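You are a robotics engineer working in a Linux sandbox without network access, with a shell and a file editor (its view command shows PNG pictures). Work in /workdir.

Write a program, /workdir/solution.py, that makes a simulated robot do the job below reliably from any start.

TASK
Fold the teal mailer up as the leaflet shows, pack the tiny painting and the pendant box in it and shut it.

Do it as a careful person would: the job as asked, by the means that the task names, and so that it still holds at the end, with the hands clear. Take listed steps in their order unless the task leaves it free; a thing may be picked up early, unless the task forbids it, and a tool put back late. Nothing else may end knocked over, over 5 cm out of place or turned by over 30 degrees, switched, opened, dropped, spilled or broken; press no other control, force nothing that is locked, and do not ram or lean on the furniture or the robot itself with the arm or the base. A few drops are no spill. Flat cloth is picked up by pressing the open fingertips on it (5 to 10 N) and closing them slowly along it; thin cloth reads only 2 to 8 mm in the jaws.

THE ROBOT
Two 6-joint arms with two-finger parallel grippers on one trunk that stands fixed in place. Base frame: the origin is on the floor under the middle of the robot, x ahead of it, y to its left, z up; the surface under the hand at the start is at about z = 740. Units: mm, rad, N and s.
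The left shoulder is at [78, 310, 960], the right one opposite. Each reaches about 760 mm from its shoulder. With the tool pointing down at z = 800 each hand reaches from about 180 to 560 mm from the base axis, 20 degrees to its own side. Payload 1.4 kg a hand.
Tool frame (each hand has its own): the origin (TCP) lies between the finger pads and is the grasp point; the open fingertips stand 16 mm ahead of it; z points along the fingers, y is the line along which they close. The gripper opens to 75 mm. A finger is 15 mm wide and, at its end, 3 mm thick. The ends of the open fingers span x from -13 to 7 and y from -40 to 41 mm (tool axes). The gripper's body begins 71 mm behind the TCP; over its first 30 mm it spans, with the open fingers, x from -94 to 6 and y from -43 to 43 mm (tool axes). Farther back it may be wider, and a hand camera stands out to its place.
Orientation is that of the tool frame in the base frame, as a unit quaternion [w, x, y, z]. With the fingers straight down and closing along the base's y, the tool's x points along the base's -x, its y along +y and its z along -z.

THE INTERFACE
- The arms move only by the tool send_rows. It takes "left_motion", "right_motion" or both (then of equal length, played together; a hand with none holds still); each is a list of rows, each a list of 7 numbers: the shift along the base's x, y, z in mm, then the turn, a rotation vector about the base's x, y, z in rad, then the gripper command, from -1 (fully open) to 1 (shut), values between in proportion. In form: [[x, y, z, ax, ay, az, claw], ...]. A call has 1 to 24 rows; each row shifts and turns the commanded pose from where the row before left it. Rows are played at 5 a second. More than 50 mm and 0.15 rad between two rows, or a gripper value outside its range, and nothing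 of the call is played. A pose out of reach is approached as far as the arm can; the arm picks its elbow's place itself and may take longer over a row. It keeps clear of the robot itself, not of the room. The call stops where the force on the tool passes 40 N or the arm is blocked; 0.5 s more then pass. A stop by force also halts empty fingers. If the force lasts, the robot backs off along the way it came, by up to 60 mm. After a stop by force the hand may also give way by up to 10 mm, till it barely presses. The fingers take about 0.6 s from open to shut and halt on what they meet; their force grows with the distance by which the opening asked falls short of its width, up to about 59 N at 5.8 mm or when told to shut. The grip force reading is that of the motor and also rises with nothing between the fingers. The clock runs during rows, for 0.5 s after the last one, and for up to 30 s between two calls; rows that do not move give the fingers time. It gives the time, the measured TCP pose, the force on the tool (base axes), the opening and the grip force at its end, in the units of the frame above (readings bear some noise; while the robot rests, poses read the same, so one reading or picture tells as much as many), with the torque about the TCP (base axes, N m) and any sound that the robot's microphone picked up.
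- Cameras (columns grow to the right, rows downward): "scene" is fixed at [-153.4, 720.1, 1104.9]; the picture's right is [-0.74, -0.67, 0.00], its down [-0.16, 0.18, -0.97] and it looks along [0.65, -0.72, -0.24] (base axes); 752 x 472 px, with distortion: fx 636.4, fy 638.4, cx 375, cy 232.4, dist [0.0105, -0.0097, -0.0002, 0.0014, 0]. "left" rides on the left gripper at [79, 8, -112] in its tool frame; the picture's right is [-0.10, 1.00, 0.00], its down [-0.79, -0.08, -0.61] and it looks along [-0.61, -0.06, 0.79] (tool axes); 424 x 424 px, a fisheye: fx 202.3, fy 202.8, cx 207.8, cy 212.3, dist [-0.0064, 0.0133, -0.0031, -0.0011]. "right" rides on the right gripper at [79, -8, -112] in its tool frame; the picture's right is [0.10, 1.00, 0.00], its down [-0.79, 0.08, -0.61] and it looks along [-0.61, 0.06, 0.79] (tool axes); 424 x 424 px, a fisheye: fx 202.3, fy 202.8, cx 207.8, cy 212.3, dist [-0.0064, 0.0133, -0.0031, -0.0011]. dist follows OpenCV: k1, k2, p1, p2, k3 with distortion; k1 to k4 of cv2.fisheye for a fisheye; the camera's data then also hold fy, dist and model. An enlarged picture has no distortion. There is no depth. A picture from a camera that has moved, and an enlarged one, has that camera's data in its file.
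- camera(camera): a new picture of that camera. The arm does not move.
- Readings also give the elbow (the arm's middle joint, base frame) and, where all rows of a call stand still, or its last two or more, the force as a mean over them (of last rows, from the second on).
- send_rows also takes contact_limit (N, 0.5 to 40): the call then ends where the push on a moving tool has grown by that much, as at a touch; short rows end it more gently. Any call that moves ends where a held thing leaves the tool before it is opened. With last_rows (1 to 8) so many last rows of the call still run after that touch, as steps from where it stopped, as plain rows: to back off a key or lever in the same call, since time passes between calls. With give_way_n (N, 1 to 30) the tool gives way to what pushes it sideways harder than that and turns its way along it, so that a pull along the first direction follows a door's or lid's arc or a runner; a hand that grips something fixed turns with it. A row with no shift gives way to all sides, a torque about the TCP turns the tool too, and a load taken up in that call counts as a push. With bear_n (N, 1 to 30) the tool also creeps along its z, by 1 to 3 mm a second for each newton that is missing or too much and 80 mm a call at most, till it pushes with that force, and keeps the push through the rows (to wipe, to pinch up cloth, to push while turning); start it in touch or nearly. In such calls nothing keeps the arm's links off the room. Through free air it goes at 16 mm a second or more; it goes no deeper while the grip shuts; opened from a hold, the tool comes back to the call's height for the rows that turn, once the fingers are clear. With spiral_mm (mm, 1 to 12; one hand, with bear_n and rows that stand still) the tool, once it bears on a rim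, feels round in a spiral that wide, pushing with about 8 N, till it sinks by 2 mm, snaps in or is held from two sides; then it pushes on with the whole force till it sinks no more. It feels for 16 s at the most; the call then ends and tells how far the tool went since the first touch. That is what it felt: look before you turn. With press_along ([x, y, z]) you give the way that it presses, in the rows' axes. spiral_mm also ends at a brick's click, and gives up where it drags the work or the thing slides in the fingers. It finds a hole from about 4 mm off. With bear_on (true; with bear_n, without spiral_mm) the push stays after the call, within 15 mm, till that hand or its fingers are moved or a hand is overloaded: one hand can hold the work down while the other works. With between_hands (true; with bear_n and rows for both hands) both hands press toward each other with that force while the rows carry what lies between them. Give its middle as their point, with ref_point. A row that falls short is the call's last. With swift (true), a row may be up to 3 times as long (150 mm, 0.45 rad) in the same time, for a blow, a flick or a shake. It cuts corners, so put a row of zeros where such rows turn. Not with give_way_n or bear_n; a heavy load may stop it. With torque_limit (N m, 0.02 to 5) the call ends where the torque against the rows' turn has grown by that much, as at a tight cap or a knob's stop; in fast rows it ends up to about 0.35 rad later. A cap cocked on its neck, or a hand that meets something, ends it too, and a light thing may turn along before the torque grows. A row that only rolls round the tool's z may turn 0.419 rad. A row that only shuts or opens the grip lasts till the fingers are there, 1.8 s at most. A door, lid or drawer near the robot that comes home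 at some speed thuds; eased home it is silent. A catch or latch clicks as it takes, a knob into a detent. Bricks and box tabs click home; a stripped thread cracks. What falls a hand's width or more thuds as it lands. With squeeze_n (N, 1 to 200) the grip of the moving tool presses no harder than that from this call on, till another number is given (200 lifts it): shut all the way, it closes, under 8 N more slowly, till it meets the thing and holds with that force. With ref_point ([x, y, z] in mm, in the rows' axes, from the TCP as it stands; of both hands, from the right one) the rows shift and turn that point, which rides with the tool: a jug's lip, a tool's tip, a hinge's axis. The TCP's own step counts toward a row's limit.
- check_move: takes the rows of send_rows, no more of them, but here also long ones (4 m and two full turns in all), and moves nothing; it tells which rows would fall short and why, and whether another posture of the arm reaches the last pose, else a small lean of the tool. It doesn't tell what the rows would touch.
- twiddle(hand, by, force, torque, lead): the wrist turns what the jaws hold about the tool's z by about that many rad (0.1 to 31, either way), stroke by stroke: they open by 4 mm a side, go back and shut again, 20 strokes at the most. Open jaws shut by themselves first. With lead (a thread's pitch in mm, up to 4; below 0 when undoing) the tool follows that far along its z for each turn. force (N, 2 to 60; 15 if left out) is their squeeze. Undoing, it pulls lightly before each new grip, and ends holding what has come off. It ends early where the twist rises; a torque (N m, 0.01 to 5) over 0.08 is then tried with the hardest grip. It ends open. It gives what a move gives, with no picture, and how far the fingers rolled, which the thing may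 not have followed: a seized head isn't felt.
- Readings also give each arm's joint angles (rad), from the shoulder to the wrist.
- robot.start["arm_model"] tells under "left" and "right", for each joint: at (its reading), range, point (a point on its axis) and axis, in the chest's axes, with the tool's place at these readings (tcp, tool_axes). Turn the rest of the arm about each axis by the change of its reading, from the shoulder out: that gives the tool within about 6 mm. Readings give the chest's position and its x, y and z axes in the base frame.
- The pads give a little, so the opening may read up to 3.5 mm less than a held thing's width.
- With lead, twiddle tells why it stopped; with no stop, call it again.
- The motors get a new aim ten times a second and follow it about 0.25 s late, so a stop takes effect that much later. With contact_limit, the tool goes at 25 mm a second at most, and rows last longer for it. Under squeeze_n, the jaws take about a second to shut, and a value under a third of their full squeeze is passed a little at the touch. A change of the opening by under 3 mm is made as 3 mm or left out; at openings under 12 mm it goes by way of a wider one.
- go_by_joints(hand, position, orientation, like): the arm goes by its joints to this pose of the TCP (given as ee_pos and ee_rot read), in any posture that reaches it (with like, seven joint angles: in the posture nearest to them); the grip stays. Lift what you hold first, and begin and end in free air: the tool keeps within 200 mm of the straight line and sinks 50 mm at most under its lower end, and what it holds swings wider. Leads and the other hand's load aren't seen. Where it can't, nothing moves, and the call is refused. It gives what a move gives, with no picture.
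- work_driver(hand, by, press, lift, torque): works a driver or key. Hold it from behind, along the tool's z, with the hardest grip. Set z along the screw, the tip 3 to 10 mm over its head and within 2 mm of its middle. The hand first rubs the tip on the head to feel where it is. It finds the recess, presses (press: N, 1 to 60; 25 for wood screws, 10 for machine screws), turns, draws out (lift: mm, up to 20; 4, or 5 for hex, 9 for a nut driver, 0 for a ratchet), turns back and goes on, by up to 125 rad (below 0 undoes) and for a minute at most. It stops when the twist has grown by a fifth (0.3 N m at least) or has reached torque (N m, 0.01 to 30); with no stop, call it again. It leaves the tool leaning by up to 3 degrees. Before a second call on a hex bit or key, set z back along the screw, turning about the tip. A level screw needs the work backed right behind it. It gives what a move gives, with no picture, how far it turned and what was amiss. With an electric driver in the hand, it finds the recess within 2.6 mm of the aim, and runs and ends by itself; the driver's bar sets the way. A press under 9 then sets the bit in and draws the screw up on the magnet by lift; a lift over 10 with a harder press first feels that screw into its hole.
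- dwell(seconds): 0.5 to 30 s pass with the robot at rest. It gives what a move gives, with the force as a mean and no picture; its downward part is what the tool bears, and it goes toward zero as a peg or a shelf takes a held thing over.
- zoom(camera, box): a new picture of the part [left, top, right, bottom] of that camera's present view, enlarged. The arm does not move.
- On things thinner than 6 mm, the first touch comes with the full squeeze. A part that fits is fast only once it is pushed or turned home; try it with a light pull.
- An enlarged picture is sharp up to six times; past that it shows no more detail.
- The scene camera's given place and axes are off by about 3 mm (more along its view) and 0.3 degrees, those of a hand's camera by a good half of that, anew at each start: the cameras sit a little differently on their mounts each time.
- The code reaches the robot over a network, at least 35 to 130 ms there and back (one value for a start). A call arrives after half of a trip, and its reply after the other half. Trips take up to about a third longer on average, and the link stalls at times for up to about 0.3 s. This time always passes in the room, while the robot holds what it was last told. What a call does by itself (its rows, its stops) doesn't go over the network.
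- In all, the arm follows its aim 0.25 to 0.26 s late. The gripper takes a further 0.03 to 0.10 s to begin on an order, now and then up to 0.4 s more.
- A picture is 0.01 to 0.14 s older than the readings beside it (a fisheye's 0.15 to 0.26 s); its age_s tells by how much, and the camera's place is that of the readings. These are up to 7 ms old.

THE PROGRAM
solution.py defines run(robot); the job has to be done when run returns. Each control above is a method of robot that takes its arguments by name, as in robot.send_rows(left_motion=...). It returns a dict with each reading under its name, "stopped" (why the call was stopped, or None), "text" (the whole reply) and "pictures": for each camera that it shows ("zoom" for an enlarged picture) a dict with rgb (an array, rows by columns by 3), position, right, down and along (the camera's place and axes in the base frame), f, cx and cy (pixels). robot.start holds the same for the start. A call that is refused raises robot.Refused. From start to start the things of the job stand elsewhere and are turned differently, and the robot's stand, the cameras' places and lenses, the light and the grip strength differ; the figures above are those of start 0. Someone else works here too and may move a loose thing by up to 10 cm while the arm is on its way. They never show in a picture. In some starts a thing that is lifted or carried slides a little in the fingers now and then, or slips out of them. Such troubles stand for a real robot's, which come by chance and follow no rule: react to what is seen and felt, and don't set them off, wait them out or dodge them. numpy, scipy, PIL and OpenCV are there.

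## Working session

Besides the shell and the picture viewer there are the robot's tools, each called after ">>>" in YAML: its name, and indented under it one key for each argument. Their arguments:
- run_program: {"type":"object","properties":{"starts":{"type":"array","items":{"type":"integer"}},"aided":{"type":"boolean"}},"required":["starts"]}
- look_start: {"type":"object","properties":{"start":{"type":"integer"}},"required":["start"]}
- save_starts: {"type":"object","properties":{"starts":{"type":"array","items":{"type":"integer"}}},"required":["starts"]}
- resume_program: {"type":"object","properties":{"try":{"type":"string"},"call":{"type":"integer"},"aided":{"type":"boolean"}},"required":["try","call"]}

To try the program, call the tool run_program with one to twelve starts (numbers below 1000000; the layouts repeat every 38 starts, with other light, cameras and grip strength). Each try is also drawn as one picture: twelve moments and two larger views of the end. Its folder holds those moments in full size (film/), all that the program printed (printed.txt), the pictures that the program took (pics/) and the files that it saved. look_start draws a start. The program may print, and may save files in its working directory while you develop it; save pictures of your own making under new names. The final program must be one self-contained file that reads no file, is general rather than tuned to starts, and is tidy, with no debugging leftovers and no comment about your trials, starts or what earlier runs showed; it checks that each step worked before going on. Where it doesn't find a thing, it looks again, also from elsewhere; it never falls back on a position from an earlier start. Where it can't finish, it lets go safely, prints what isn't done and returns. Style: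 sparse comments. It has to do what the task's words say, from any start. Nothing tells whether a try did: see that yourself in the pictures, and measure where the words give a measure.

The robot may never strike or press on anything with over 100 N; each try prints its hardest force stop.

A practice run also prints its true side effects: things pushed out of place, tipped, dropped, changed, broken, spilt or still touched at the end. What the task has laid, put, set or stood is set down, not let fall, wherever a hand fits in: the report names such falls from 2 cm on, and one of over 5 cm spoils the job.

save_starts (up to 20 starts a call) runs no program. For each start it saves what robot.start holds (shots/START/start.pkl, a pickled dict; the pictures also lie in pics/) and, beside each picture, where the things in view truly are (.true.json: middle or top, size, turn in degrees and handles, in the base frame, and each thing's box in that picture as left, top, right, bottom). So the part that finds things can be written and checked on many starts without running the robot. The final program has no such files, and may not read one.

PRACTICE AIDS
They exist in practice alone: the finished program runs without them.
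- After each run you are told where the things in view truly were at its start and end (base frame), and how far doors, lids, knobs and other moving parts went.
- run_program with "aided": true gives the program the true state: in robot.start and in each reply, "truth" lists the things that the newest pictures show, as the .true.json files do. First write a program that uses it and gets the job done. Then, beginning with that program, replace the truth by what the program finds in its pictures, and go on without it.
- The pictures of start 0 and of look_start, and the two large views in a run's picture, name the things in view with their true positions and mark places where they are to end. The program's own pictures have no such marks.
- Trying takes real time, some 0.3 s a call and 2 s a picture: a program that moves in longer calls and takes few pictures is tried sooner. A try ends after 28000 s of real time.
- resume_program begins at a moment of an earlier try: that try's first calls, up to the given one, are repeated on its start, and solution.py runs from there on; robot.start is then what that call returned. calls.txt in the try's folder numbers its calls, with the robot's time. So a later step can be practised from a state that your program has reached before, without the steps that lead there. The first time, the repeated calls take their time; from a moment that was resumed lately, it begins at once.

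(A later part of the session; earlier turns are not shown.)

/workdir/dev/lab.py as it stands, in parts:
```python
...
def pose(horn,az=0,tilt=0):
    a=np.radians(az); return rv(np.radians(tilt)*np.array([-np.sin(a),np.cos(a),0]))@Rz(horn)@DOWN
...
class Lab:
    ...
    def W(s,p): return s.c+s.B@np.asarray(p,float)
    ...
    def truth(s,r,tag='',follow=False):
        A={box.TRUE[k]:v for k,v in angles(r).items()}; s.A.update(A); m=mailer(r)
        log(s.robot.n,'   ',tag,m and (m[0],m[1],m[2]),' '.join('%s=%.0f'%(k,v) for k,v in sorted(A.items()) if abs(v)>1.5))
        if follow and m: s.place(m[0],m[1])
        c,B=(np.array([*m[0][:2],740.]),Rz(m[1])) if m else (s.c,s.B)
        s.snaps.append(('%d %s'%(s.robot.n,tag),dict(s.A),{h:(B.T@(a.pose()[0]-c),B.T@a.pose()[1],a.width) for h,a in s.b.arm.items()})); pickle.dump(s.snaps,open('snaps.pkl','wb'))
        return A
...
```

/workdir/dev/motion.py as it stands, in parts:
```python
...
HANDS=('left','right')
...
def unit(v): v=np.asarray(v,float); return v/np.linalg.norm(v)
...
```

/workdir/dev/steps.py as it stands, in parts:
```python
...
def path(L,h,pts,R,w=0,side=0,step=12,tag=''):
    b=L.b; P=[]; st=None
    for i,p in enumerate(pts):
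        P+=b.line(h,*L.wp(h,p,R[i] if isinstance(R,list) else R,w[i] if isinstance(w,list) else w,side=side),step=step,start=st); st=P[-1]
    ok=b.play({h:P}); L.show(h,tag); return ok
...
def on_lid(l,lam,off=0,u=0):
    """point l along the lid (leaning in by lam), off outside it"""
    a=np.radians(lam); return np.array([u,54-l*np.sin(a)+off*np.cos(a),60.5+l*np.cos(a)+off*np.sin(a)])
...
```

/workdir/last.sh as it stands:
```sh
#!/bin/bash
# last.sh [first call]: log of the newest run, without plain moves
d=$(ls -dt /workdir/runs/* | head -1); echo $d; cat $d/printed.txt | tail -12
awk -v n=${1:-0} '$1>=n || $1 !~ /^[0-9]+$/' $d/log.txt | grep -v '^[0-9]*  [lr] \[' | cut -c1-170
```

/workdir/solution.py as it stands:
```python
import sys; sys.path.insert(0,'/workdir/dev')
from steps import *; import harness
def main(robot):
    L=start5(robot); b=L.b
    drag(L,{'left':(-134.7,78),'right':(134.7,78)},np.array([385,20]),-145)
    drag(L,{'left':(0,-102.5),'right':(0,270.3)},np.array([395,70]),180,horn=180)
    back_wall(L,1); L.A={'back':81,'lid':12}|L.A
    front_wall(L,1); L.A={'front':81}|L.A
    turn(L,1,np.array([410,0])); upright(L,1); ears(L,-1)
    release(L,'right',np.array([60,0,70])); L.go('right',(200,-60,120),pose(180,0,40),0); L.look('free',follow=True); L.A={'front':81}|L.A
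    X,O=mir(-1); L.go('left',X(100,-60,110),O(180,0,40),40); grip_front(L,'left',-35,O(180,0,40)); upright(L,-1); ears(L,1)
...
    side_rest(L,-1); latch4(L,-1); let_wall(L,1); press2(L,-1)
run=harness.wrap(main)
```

```bash
cd /workdir; ./last.sh 224 | sed 's/ outerR=90//; s/ fearR=90//; s/ bearR=[89].//; s/ innerR=9.//; s/ topR=[89].//; s/ [bf]earL=90//g'
```

```text
/workdir/runs/056_start5
224 90 l [-41.2  -6.9  69.5] err [5.8 3.1 5.5] F [-1.1 -0.8  2.7] w 65.3
225     roll 90 ([415.0, 2.0, 741.0], -85.0, 0) back=88 bearL=89 fearL=89 front=88 innerL=13 outerL=88 topL=76
226 95 l [-44.8  -5.9  63.9] err [2.2 4.1 3.9] F [-2.7 -1.4  2.3] w 51.7
227     95 ([415.0, 2.0, 741.0], -85.0, 0) back=88 bearL=89 fearL=89 front=88 innerL=10 outerL=88 topL=86
228 100 l [-44.4  -6.6  58.8] err [2.6 3.4 3.8] F [-1.5 -1.4  2.4] w 51.5
229     100 ([415.0, 2.0, 741.0], -85.0, 0) back=88 front=88 innerL=10 outerL=90 topL=89
230 110 l [-44.2  -6.1  51. ] err [3.8 3.9 5. ] F [-1.4 -2.1  2.9] w 48.8
231     110 ([415.0, 2.0, 741.0], -85.0, 0) back=88 front=88 innerL=10 outerL=90 topL=99
232 down l [-49.8  -3.   26.6] err [2.2 7.  6.6] F [-2.1 -0.8  3. ] w 40.3
233     down ([415.0, 2.0, 741.0], -85.0, 0) back=88 front=88 innerL=41 outerL=90 topL=99
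234 floor l [-50.3  -5.1   9.7] err [4.7 4.9 3.7] F [-0.8 -0.2  2. ] w 40.3
235     floor ([415.0, 2.0, 741.0], -85.0, 0) back=88 front=88 innerL=49 outerL=90 topL=99
236 TEXT stopped in row 1 (left hand): the held thing left the tool; the commanded pose is now the measured one
STOP stopped in row 1 (left hand): the held thing left the tool; the commanded pose is now the measured one
237 closing l [-62.2  -5.9   7.2] err [-0.2  4.1  1.2] F [0.2 0.5 2.8] w 29.9
238     closing ([415.0, 2.0, 741.0], -84.0, 0) back=88 front=88 innerL=66 outerL=90 topL=94
239 pinch l [-84.9  -5.7   8.7] err [0.1 4.3 2.7] F [0.5 0.7 2. ] w 8.6
240     pinch ([415.0, 2.0, 741.0], -85.0, 0) back=88 front=88 innerL=108 outerL=90 topL=72
241 light l [-84.2  -6.1   8.7] err [0.8 3.9 2.7] F [ 0.4  1.1 -0.1] w 8.6
242     light ([415.0, 2.0, 741.0], -85.0, 0) back=88 front=88 innerL=109 outerL=90 topL=72
243 open l [-86.5  -7.8   8.1] err [-1.5  2.2  0.1] F [ 0.2 -0.3 -1.2] w 23.8
244     open ([415.0, 2.0, 741.0], -85.0, 0) back=88 front=88 innerL=102 outerL=90 topL=77
246     out ([415.0, 2.0, 741.0], -85.0, 0) back=88 front=88 innerL=101 outerL=90 topL=78
251     let go ([414.0, 2.0, 741.0], -84.0, 0) back=88 fearR=89 front=88 innerL=101 lid=-3 outerL=90 topL=78
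254 TEXT heard: click, click
254 press l [-73.   -5.8  61.9] err [ 0.  -0.8  0.9] F [-1.9 -0.7  9.1] w 0.0
255     press 5 ([414.0, 2.0, 741.0], -84.0, 0) back=89 front=89 innerL=98 lid=-3 outerL=90 topL=81
256 press l [-73.9  -7.5  57.6] err [-0.9 -2.5 -3.4] F [-0.7 -1.4 13.7] w 0.0
257     press 12 ([414.0, 2.0, 741.0], -84.0, 0) back=89 front=89 innerL=89 lid=-3 outerL=90 topL=92
260     up ([414.0, 3.0, 741.0], -84.0, 0) back=89 front=89 innerL=88 lid=-3 outerL=90 topL=91
```

```bash
cd /workdir
cp solution.py v/sol_056.py; cat tab.py | head -20; python3 - <<'E'
import sys; sys.path.insert(0,'dev')
from lab import *; from tab import truth
for n in range(38):
    T=truth(n); row='%2d '%n
    m=T['teal mailer']; row+='M(%3.0f,%4.0f,%4.0f) '%(*m['centre'][:2],m['yaw'])
    for k in('tiny painting','pendant box'):
        t=T.get(k)
        if not t: row+=' ?  '; continue
        best=None
        for lean in sorted(range(-60,61,5),key=abs):
            for h in HANDS:
                for f in(0,180):
                    R=pose(t['yaw']+f,t['yaw']+f+180,lean)
                    if min(ik(h,np.array([*t['centre'][:2],z])-R@[0,0,8],R)[1] for z in(750,790))>0.12 and best is None: best=(h[0],lean)
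        row+='| (%3.0f,%4.0f,%4.0f) %s %s '%(*t['centre'][:2],t['yaw'],t['size'] if n<2 else '',best)
    print(row)
E
```

```text
import json,pickle,numpy as np
def truth(s):
    T={}
    for c in ['scene','left','right']:
        for t in json.load(open(f'shots/{s}/pics/000_{c}.true.json'))['things']:
            T[t['name']]=t
    return T
if __name__=='__main__':
  names=set()
  for s in range(38):
    T=truth(s); names|=set(T)
    d=pickle.load(open(f'shots/{s}/start.pkl','rb'))
    f=lambda n:(T[n]['centre'],T[n]['size'],T[n]['yaw']) if n in T else None
    print(s,f('teal mailer'),f('tiny painting'),f('pendant box'),d['pictures']['scene']['position'])
  print(sorted(names))
 0 M(428, -40,-107) | (702,  85,-174) [76.0, 51.0, 17.0] ('l', 55) | (518,-297, 158) [70.0, 48.0, 18.0] ('r', 0) 
 1 M(438,  67,-141) | (340, 260,-179) [76.0, 51.0, 17.0] ('l', 0) | (445,-257, 166) [70.0, 48.0, 18.0] ('r', 0) 
 2 M(420,   5, -67) | (626, 262,  44)  ('l', 30) | (632,-289,-134)  ('r', 30) 
 3 M(418,-116, -83) | (629, 156,  89)  None | (468,-449, 163)  ('r', 0) 
 4 M(418, -22, 141) | (344, 207,  21)  ('l', 0) | (411,-436,-134)  ('r', 0) 
 5 M(424, -20, -95) | (520, 312,-130)  ('l', 0) | (666,-204,-121)  ('r', 50) 
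 6 M(363, -11,  51) | (465, 251,-107)  ('l', 0) | (300,-279, -21)  ('r', 0) 
 7 M(406,-103, -49) | (404, 324, -96)  ('l', 0) | (404,-322, 126)  ('r', 0) 
 8 M(407, -99,  28) | (565, 105, 172)  ('l', 20) | (519,-380,  65)  ('r', 0) 
 9 M(428, -56,-134) | (279, 111,-140)  ('l', 0) | (420,-343, 180)  ('r', 0) 
10 M(381,-182, -61) | (317, 139, 180)  ('l', 0) | (462,-487,  97)  ('r', 0) 
11 M(440,-125, -41) | (500, 202,-118)  ('l', 0) | (374,-328, -73)  ('r', 0) 
12 M(459,-115, -79) | (585, 183, 168)  ('l', 15) | (661,-369, -34)  ('r', 35) 
13 M(362,-147,  35) | (460, 272,-127)  ('l', 0) | (520,-365, 177)  ('r', 0) 
14 M(494,  26,-179) | (358, 342, 168)  ('l', 0) | (413,-342, -75)  ('r', 0) 
15 M(501, -78, 137) | (358, 242, -61)  ('l', 0) | (554,-369,  69)  ('r', 0) 
16 M(449, -36,-144) | (431, 232, -17)  ('l', 0) | (391,-285, 169)  ('r', 0) 
17 M(474,  10, 104) | (431, 354,-124)  ('l', 0) | (442,-279, -39)  ('r', 0) 
18 M(389,  40,  30) | (535, 243, 178)  ('l', 5) | (477,-192, 113)  ('r', 0) 
19 M(461,  52,-104) | (654, 208,  37)  ('l', 40) | (522,-429,-135)  ('r', 0) 
20 M(387,  27, -67) | (432, 270,-173)  ('l', 0) | (278,-373, -75)  ('r', 0) 
21 M(432,  40,  24) | (463, 359, -15)  ('l', 0) | (443,-210, -52)  ('r', 0) 
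22 M(448,-176,-104) | (596,  81,  45)  ('r', 45) | (490,-508,  41)  ('r', 0) 
23 M(391, -23, -72) | (458, 227,  13)  ('l', 0) | (651,-365, -50)  ('r', 35) 
24 M(290,-112, -58) | (222, 292, -32)  ('l', 0) | (319,-427,  65)  ('r', 0) 
25 M(401,-151,-108) | (426, 115, -22)  ('l', 0) | (525,-406,  76)  ('r', 0) 
26 M(323,  46, 163) | (373, 245,  68)  ('l', 0) | (440,-325,  72)  ('r', 0) 
27 M(550,  79,  47) | (580, 404, -61)  ('l', -5) | (597,-239, 179)  ('r', 20) 
28 M(279,-185, -59) | (272, 170, 117)  ('l', 0) | (352,-479, -45)  ('r', 0) 
29 M(464,-112, -43) | (485, 227, 114)  ('l', 0) | (326,-437, -50)  ('r', 0) 
30 M(329, -67, -97) | (477, 116, -10)  ('l', 0) | (334,-352, 144)  ('r', 0) 
31 M(479, -97,  20) | (520, 233,-143)  ('l', 0) | (556,-308,   3)  ('r', 10) 
32 M(384,   7,  67) | (325, 269, 104)  ('l', 0) | (545,-235,  37)  ('r', 5) 
33 M(449,  62,-178) | (385, 452,  -5)  ('l', 0) | (509,-282,  80)  ('r', 0) 
34 M(401,  75, -55) | (531, 350, 144)  ('l', 0) | (407,-345, -87)  ('r', 0) 
35 M(433, -98, -98) | (570, 281,-144)  ('l', 10) | (600,-347, 155)  ('r', 20) 
36 M(367, -26,-112) | (445, 297, -33)  ('l', 0) | (361,-290,  80)  ('r', 0) 
37 M(443, -59, 130) | (454, 265, 173)  ('l', 0) | (532,-321,-149)  ('r', 0) 
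```

```bash
cd /workdir
cat >> dev/steps.py <<'E'
def frame(z,horn):
    z=unit(z); x=-unit(horn); return np.stack([x,np.cross(z,x),z],1)
def tuck_pose(s,lam,tau,k=0,r=20,u=56):
    a=np.radians(lam+tau); t=np.array([0,-np.sin(a),np.cos(a)]); k=np.radians(k)
    return on_lid(104.5,lam)+r*t+s*u*U,frame(-s*U*np.cos(k)-t*np.sin(k),t*np.cos(k)-s*U*np.sin(k))
def wing_pose(s,lam,phi,k=25,d=26,l=66):
    a,f,k=np.radians([lam,phi,k]); e=np.array([0,-np.sin(a),np.cos(a)]); m=np.array([0,-np.cos(a),-np.sin(a)]); t=s*U*np.cos(f)+m*np.sin(f)
    return on_lid(l,lam,u=77*s)+d*t,frame(-e*np.cos(k)-t*np.sin(k),e*np.sin(k)-t*np.cos(k))
E
python3 - <<'E'
import sys; sys.path.insert(0,'dev')
from steps import *
def m(h,c,yaw,p,R):
    B=Rz(yaw); R=B@R; P=np.array([*c,740])+B@p-R@[0,0,16]; q,mm=ik(h,P,R); cam=P+R@[79,0,-112]; W=P-R@[44,0,166]
    return '%.2f q456 %s'%(mm,np.degrees(q[3:]).round()),cam.round(),W.round()
for yaw in(-90,-110,-125):
  for k in(0,):
    print('tuck',yaw,k); 
    for tau in(0,45,90,135): print('  ',tau,*m('right',(414,3),yaw,*tuck_pose(1,48,tau,k)))
for k in(15,25):
  print('wing',k)
  for lam,phi in((-3,0),(-3,50),(-3,100),(30,97),(55,95)): print('  ',lam,phi,*m('right',(414,0),-90,*wing_pose(1,lam,phi,k)))
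E
```

```text
tuck -90 0
   0 -0.16 q456 [-97.  13. -48.] [ 434. -181.  831.] [ 343. -235.  913.]
   45 -0.40 q456 [-111.   14.  -93.] [ 449. -181.  874.] [ 326. -235.  867.]
   90 -0.43 q456 [-112.   13. -138.] [ 430. -181.  914.] [ 348. -235.  823.]
   135 -1.03 q456 [-104.   11.  177.] [ 387. -181.  929.] [ 394. -235.  807.]
tuck -110 0
   0 -0.40 q456 [-111.   47.  -48.] [ 370. -177.  831.] [ 266. -196.  913.]
   45 -0.68 q456 [-127.   50.  -93.] [ 384. -182.  874.] [ 250. -191.  867.]
   90 -0.72 q456 [-129.   46. -138.] [ 366. -175.  914.] [ 270. -198.  823.]
   135 -1.03 q456 [-121.   39.  177.] [ 326. -161.  929.] [ 314. -214.  807.]
tuck -125 0
   0 -0.46 q456 [-115.   78.  -48.] [ 325. -159.  831.] [ 219. -151.  913.]
   45 -0.71 q456 [-128.   82.  -93.] [ 337. -168.  874.] [ 206. -142.  867.]
   90 -0.80 q456 [-134.   77. -138.] [ 321. -157.  914.] [ 223. -154.  823.]
   135 -1.03 q456 [-131.   66.  177.] [ 287. -132.  929.] [ 261. -180.  807.]
wing 15
   -3 0 0.34 q456 [ 68.  75. -65.] [ 477. -212.  969.] [ 481. -108. 1053.]
   -3 50 0.58 q456 [ 55.  85. -12.] [ 373. -164.  975.] [ 458.  -97. 1055.]
   -3 100 0.49 q456 [60. 98. 40.] [344. -53. 976.] [ 451.  -72. 1055.]
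   30 97 0.90 q456 [  5. 120.  40.] [267. -60. 880.] [ 315.  -73. 1005.]
   55 95 0.50 q456 [-53. 138.  28.] [252. -65. 787.] [243. -74. 921.]
wing 25
   -3 0 0.47 q456 [ 61.  66. -67.] [ 476. -229.  949.] [ 481. -140. 1050.]
   -3 50 0.87 q456 [ 38.  83. -12.] [ 360. -175.  955.] [ 433. -118. 1052.]
   -3 100 0.72 q456 [ 47. 105.  41.] [327. -51. 957.] [ 419.  -66. 1053.]
   30 97 0.76 q456 [-11. 128.  38.] [263. -59. 854.] [289. -69. 985.]
   55 95 0.14 q456 [-80. 145.  19.] [260. -64. 762.] [228. -72. 892.]
```

```bash
cd /workdir && ls dev && wc -l dev/*.py solution.py
```

```text
__pycache__
box.py
cam.py
draw.py
harness.py
kin.py
lab.py
model.py
motion.py
rb.py
resume.json
steps.py
track.py
   31 dev/box.py
   30 dev/cam.py
   36 dev/draw.py
   41 dev/harness.py
   28 dev/kin.py
   40 dev/lab.py
   19 dev/model.py
  124 dev/motion.py
   41 dev/rb.py
  256 dev/steps.py
   46 dev/track.py
   16 solution.py
  708 total
```

```bash
cd /workdir && cat solution.py && cat dev/lab.py && cat dev/motion.py
```

```text
import sys; sys.path.insert(0,'/workdir/dev')
from steps import *; import harness
def main(robot):
    L=start5(robot); b=L.b
    drag(L,{'left':(-134.7,78),'right':(134.7,78)},np.array([385,20]),-145)
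    drag(L,{'left':(0,-102.5),'right':(0,270.3)},np.array([395,70]),180,horn=180)
    back_wall(L,1); L.A={'back':81,'lid':12}|L.A
    front_wall(L,1); L.A={'front':81}|L.A
    turn(L,1,np.array([410,0])); upright(L,1); ears(L,-1)
    release(L,'right',np.array([60,0,70])); L.go('right',(200,-60,120),pose(180,0,40),0); L.look('free',follow=True); L.A={'front':81}|L.A
    X,O=mir(-1); L.go('left',X(100,-60,110),O(180,0,40),40); grip_front(L,'left',-35,O(180,0,40)); upright(L,-1); ears(L,1)
    side_up(L,1); side_roll(L,1); side_back(L,1); leave_front(L,-1); L.look('free',follow=True); brace2(L,-1); side_down(L,1); latch4(L,1); press_strip(L,1); unbrace(L,-1); press2(L,1)
    p,R=hold_wall(L,1); q=L.W(p),L.B@R; lid_back(L,-1); side_up2(L,-1,L.B.T@(q[0]-L.c),L.B.T@q[1]); roll(L,-1)
    if L.A.get('outerL',90)<85 and L.b.seen.get('truth'): return
    side_rest(L,-1); latch4(L,-1); let_wall(L,1); press2(L,-1)
run=harness.wrap(main)
from motion import *
import box
def pose(horn,az=0,tilt=0):
    a=np.radians(az); return rv(np.radians(tilt)*np.array([-np.sin(a),np.cos(a),0]))@Rz(horn)@DOWN
def pol(a): a=np.radians(a); return np.array([np.cos(a),np.sin(a),0])
Z=np.array([0,0,1.])
class Lab:
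    def __init__(s,robot):
        s.robot=robot; s.b=Bot(robot); s.A={}; s.snaps=[]; s.tip={h:np.array([0,0,16.]) for h in HANDS}
        c,yaw,_=mailer(robot.start); s.place(c,yaw)
    def place(s,c,yaw): s.c=np.array([c[0],c[1],740.]); s.yaw=yaw; s.B=Rz(yaw)
    def W(s,p): return s.c+s.B@np.asarray(p,float)
    def wp(s,h,p,R,w=0,F=(0,0,0),side=0):
        """side: which finger's inner tip is placed at p (tool y sign), 0 the middle"""
        s.tip[h]=np.array([0,side*w/2,16.]); R=s.B@R
        return s.W(p)-R@s.tip[h],R,w,s.B@np.asarray(F,float)
    def go(s,h,p,R,w=0,F=(0,0,0),side=0,tag='',**kw):
        ok=s.b.move(h,*s.wp(h,p,R,w,F,side),**kw); s.show(h,tag); return ok
    def swing(s,h,p,R,w=0,side=0):
        s.b.play({h:s.b.arcline(h,*s.wp(h,p,R,w,side=side)[:3])})
    def at(s,h):
        p,R=s.b.arm[h].pose(); return s.B.T@(p+R@s.tip[h]-s.c)
    def show(s,h,tag=''):
        a=s.b.arm[h]; p,R=a.pose(); g,Rg=a.goal()
        log(s.robot.n,tag,h[0],s.at(h),'err',s.B.T@(p+R@s.tip[h]-g-Rg@s.tip[h]),'F',s.B.T@np.array(s.b.r[h+'_wrist_force']),'w',a.width)
    def truth(s,r,tag='',follow=False):
        A={box.TRUE[k]:v for k,v in angles(r).items()}; s.A.update(A); m=mailer(r)
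        log(s.robot.n,'   ',tag,m and (m[0],m[1],m[2]),' '.join('%s=%.0f'%(k,v) for k,v in sorted(A.items()) if abs(v)>1.5))
        if follow and m: s.place(m[0],m[1])
        c,B=(np.array([*m[0][:2],740.]),Rz(m[1])) if m else (s.c,s.B)
        s.snaps.append(('%d %s'%(s.robot.n,tag),dict(s.A),{h:(B.T@(a.pose()[0]-c),B.T@a.pose()[1],a.width) for h,a in s.b.arm.items()})); pickle.dump(s.snaps,open('snaps.pkl','wb'))
        return A
    def look(s,tag='',p=(0,30,40),size=480,follow=False):
        return s.truth(s.b.zoom_at(s.W(p),size),tag,follow)
    def peek(s,h,tag='',follow=False):
        s.b.pic(h); return s.truth(s.b.seen,tag,follow)
def start5(robot):
    L=Lab(robot); b=L.b
    b.arm['right'].off=np.radians([0.53,-0.13,0.38,-0.44,1.56,-2.19]); b.arm['left'].off=np.radians([0.02,0.46,-0.53,1.17,1.21,-1.81])
    return L
import numpy as np, pickle, sys
from scipy.spatial.transform import Rotation as Rot
import kin
from kin import fk, ik, SIDE, DOWN
from cam import *
np.set_printoptions(precision=1,suppress=True,linewidth=170)
HANDS=('left','right')
def rv(v): return Rot.from_rotvec(np.asarray(v,float)).as_matrix()
def Rz(d): return kin.rz(np.radians(d))
def Ry(d): return kin.ry(np.radians(d))
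def Rx(d): return kin.rx(np.radians(d))
def logR(R): return Rot.from_matrix(R).as_rotvec()
def q2R(q): return Rot.from_quat([q[1],q[2],q[3],q[0]]).as_matrix()
def unit(v): v=np.asarray(v,float); return v/np.linalg.norm(v)
LOG=None
def log(*a):
    global LOG
    if LOG is None: LOG=open('log.txt','w')
    print(*a,file=LOG,flush=True)
def jac(h,q):
    p,R=fk(h,q); J=np.zeros((6,6))
    for i in range(6):
        d=np.zeros(6); d[i]=1e-5; p2,R2=fk(h,q+d); J[:3,i]=(p2-p)/1e-5; J[3:,i]=logR(R2@R.T)/1e-5
    return J
KP=np.array([80,80,80,10,10,10.])
def band(h,q):
    sh,el,w4,W,R4,p,R=kin.chain(h,q); reach=np.hypot(*(W-sh)[:2])
    return np.radians([0.45,np.clip(1.05+(reach-265)*0.0031,0.7,1.8),0.85,0.6,0.75,0.68])
class Arm:
    def __init__(s,h,r):
        s.h=h; s.off=np.zeros(6); s.q=kin.joints(r,h); s.sent=(np.array(r[h+'_ee_pos'],float),q2R(r[h+'_ee_rot']))
        s.way=np.zeros(6); s.bias=np.radians([0,-0.1,-0.3,0,0,0]); s.aim=s.q.copy(); s.width=r[h+'_gripper_width']; s.force=np.zeros(3); s.w=s.width
    def offset(s): return s.off+np.radians([-0.23,0,0,0,0,0])*s.way
    def pose(s): return fk(s.h,s.q+s.offset())
    def goal(s): return fk(s.h,s.aim+s.off)
    def command(s,aim,force):
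        d=aim-s.aim; s.way=np.clip(s.way+d/np.radians(0.12),-1,1); s.aim=aim
        q=aim+s.bias+s.way*(band(s.h,aim)+np.radians([0.23,0,0,0,0,0]))
        if np.any(force): q=q+jac(s.h,aim)[:3].T@force/1000/KP
        return q
    def row(s,q,width):
        p,R=fk(s.h,q); p0,R0=s.sent; s.sent=(p,R); s.qc=q
        return [*(p-p0),*logR(R@R0.T),np.clip(1-2*width/75,-1,1)]
class Bot:
    def __init__(s,robot):
        s.robot=robot; s.r=robot.start; s.arm={h:Arm(h,s.r) for h in HANDS}; s.calls=0; s.trace=[]
    def take(s,r):
        s.r=r; s.calls+=1
        for h,a in s.arm.items(): a.q=kin.joints(r,h); a.width=r[h+'_gripper_width']
    legacy=0
    def send(s,rows,depth=0,**kw):
        n=len(next(iter(rows.values()))); out={h:[] for h in rows}
        for i in range(n):
            k=int(max(max(np.linalg.norm(R[i][:3])/49,np.linalg.norm(R[i][3:6])/0.148) for R in rows.values()))+1
            for h,R in rows.items(): out[h]+=[[float(x/k) for x in R[i][:6]]+[float(R[i][6])]]*k
        n=len(next(iter(out.values())))
        for i in range(0,n,24):
            s.take(s.robot.send_rows(**{h+'_motion':R[i:i+24] for h,R in out.items()},**kw))
            for l in s.r.get('text','').splitlines():
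                if l.strip() and not l.startswith(('time','left_','right_','chest','left joints','right joints')): log(s.robot.n,'TEXT',l[:170])
                for h in rows:
                    if l.startswith(h+' hand out of reach') and i+24>=n: a=s.arm[h]; a.sent=fk(h,a.q+a.qc-a.aim)
            if s.r['stopped']:
                log('STOP',s.r['stopped'])
                for h,a in s.arm.items():
                    a.sent=fk(h,a.q)
                    if s.robot.n<=s.legacy and h in rows: a.aim=a.q.copy(); a.way[:]=0
                if s.robot.n>s.legacy and 'left the tool' in s.r['stopped'] and depth<2:
                    s.send({h:[a.row(a.qc,a.w)] for h,a in s.arm.items()},depth+1,**kw)
                return False
        return True
    def play(s,paths,**kw):
        """paths: hand -> list of (p, R, width, force), one a row"""
        n=max(len(P) for P in paths.values()); rows={}
        for h,P in paths.items():
            a=s.arm[h]; rows[h]=[]
            for p,R,w,F in list(P)+[P[-1]]*(n-len(P)):
                q,m=ik(h,p,R)
                if m<0.0: raise RuntimeError('out of reach %s %s %s %.2f'%(h,p,np.degrees(q),m))
                a.margin=min(getattr(a,'margin',9),m)
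                a.force=np.asarray(F,float); a.w=w; rows[h].append(a.row(a.command(q-a.off,a.force),w))
        return s.send(rows,**kw)
    def line(s,h,p=None,R=None,w=None,F=None,step=25,turn=0.1,n=1,start=None):
        a=s.arm[h]; p0,R0,w0,F0=start or (*a.goal(),a.w,a.force)
        p=p0 if p is None else np.asarray(p,float); R=R0 if R is None else R; w=w0 if w is None else w; F=np.zeros(3) if F is None else np.asarray(F,float)
        r=logR(R@R0.T); n=int(max(n,np.ceil(np.linalg.norm(p-p0)/step),np.ceil(np.linalg.norm(r)/turn)))
        return [(p0+(p-p0)*t,rv(r*t)@R0,w0+(w-w0)*t,F0+(F-F0)*t) for t in np.arange(1,n+1)/n]
    def arcline(s,h,p,R,w=None,step=35,turn=0.13,n=1):
        a=s.arm[h]; q0=a.aim+a.off; q1,m=ik(h,p,R); w=a.w if w is None else w
        if m<0.01: raise RuntimeError('out of reach %s %s %s %.2f'%(h,p,np.degrees(q1),m))
        P=[fk(h,q0+(q1-q0)*t) for t in np.linspace(0,1,9)]
        n=int(max(n,np.ceil(8*max(max(np.linalg.norm(x[0]-y[0])/step,np.linalg.norm(logR(x[1]@y[1].T))/turn) for x,y in zip(P,P[1:])))))
        return [(*fk(h,q0+(q1-q0)*t),w,np.zeros(3)) for t in np.arange(1,n+1)/n]
    def move(s,h,p=None,R=None,w=None,F=None,step=25,turn=0.1,n=1,**kw):
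        return s.play({h:s.line(h,p,R,w,F,step,turn,n)},**kw)
    def settle(s,h,tol=1.0,tries=4):
        a=s.arm[h]
        for _ in range(tries):
            e=a.aim-a.q; J=jac(h,a.q); d=J@e
            if np.linalg.norm(d[:3])<tol and np.linalg.norm(d[3:])<0.015: break
            act=np.abs(e)*np.maximum(np.linalg.norm(J[:3],axis=0),80)>tol/2
            B=band(h,a.aim); q=a.qc.copy()
            same=np.sign(e)==np.sign(a.way)
            q=np.where(act,np.where(same,a.qc+0.8*e,a.aim+a.bias+np.sign(e)*B*0.9),a.qc); a.way=np.where(act,np.sign(e),a.way)
            s.send({h:[a.row(q,a.w)]})
    def show(s,h,tag='',frame=None):
        a=s.arm[h]; p,R=a.pose(); g,Rg=a.goal()
        log(s.calls,tag,h[0],'p',p if frame is None else frame(p,R),'err',p-g,'rot',np.degrees(logR(R@Rg.T)),'F',np.array(s.r[h+'_wrist_force']),'w',a.width)
    def pic(s,cam):
        r=s.robot.camera(camera=cam); s.calls+=1; s.seen=r; return r['pictures'][cam]
    def zoom_at(s,P,size,cam='scene'):
        p=s.robot.start['pictures'][cam] if 'scene' in s.robot.start['pictures'] else s.pic('scene'); c=project(p,P); d=np.linalg.norm(P-p['position']); w=size/d*p['f']/2
        b=[c[0]-w,c[1]-w*.63,c[0]+w,c[1]+w*.63]; s.calls+=1
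        s.seen=s.robot.zoom(camera=cam,box=[int(np.clip(x,0,m)) for x,m in zip(b,(752,472,752,472))]); return s.seen
def angles(r):
    return {t['name'][12:]:t['now'] for t in r.get('truth',[]) if 'now' in t}
def mailer(r):
    for t in r.get('truth',[]):
        if t['name']=='teal mailer': return t['centre'],t['yaw'],t['tilt']
def hand_zoom(b,h,P,half=36):
    s=SIDE[h]; Rc=np.array([[-0.10*s,0.995,0],[-0.79,-0.08*s,-0.61],[-0.61,-0.06*s,0.79]]).T
    p=dict(f=202.3,fy=202.8,cx=207.8,cy=212.3,model='fisheye',dist=[0,0,0,0])
    q=lens(p,(np.array(P,float)-[79,8*s,-112])@Rc); b.calls+=1
    b.seen=b.robot.zoom(camera=h,box=[int(q[0]-half),int(q[1]-half),int(q[0]+half),int(q[1]+half)]); return b.seen
```

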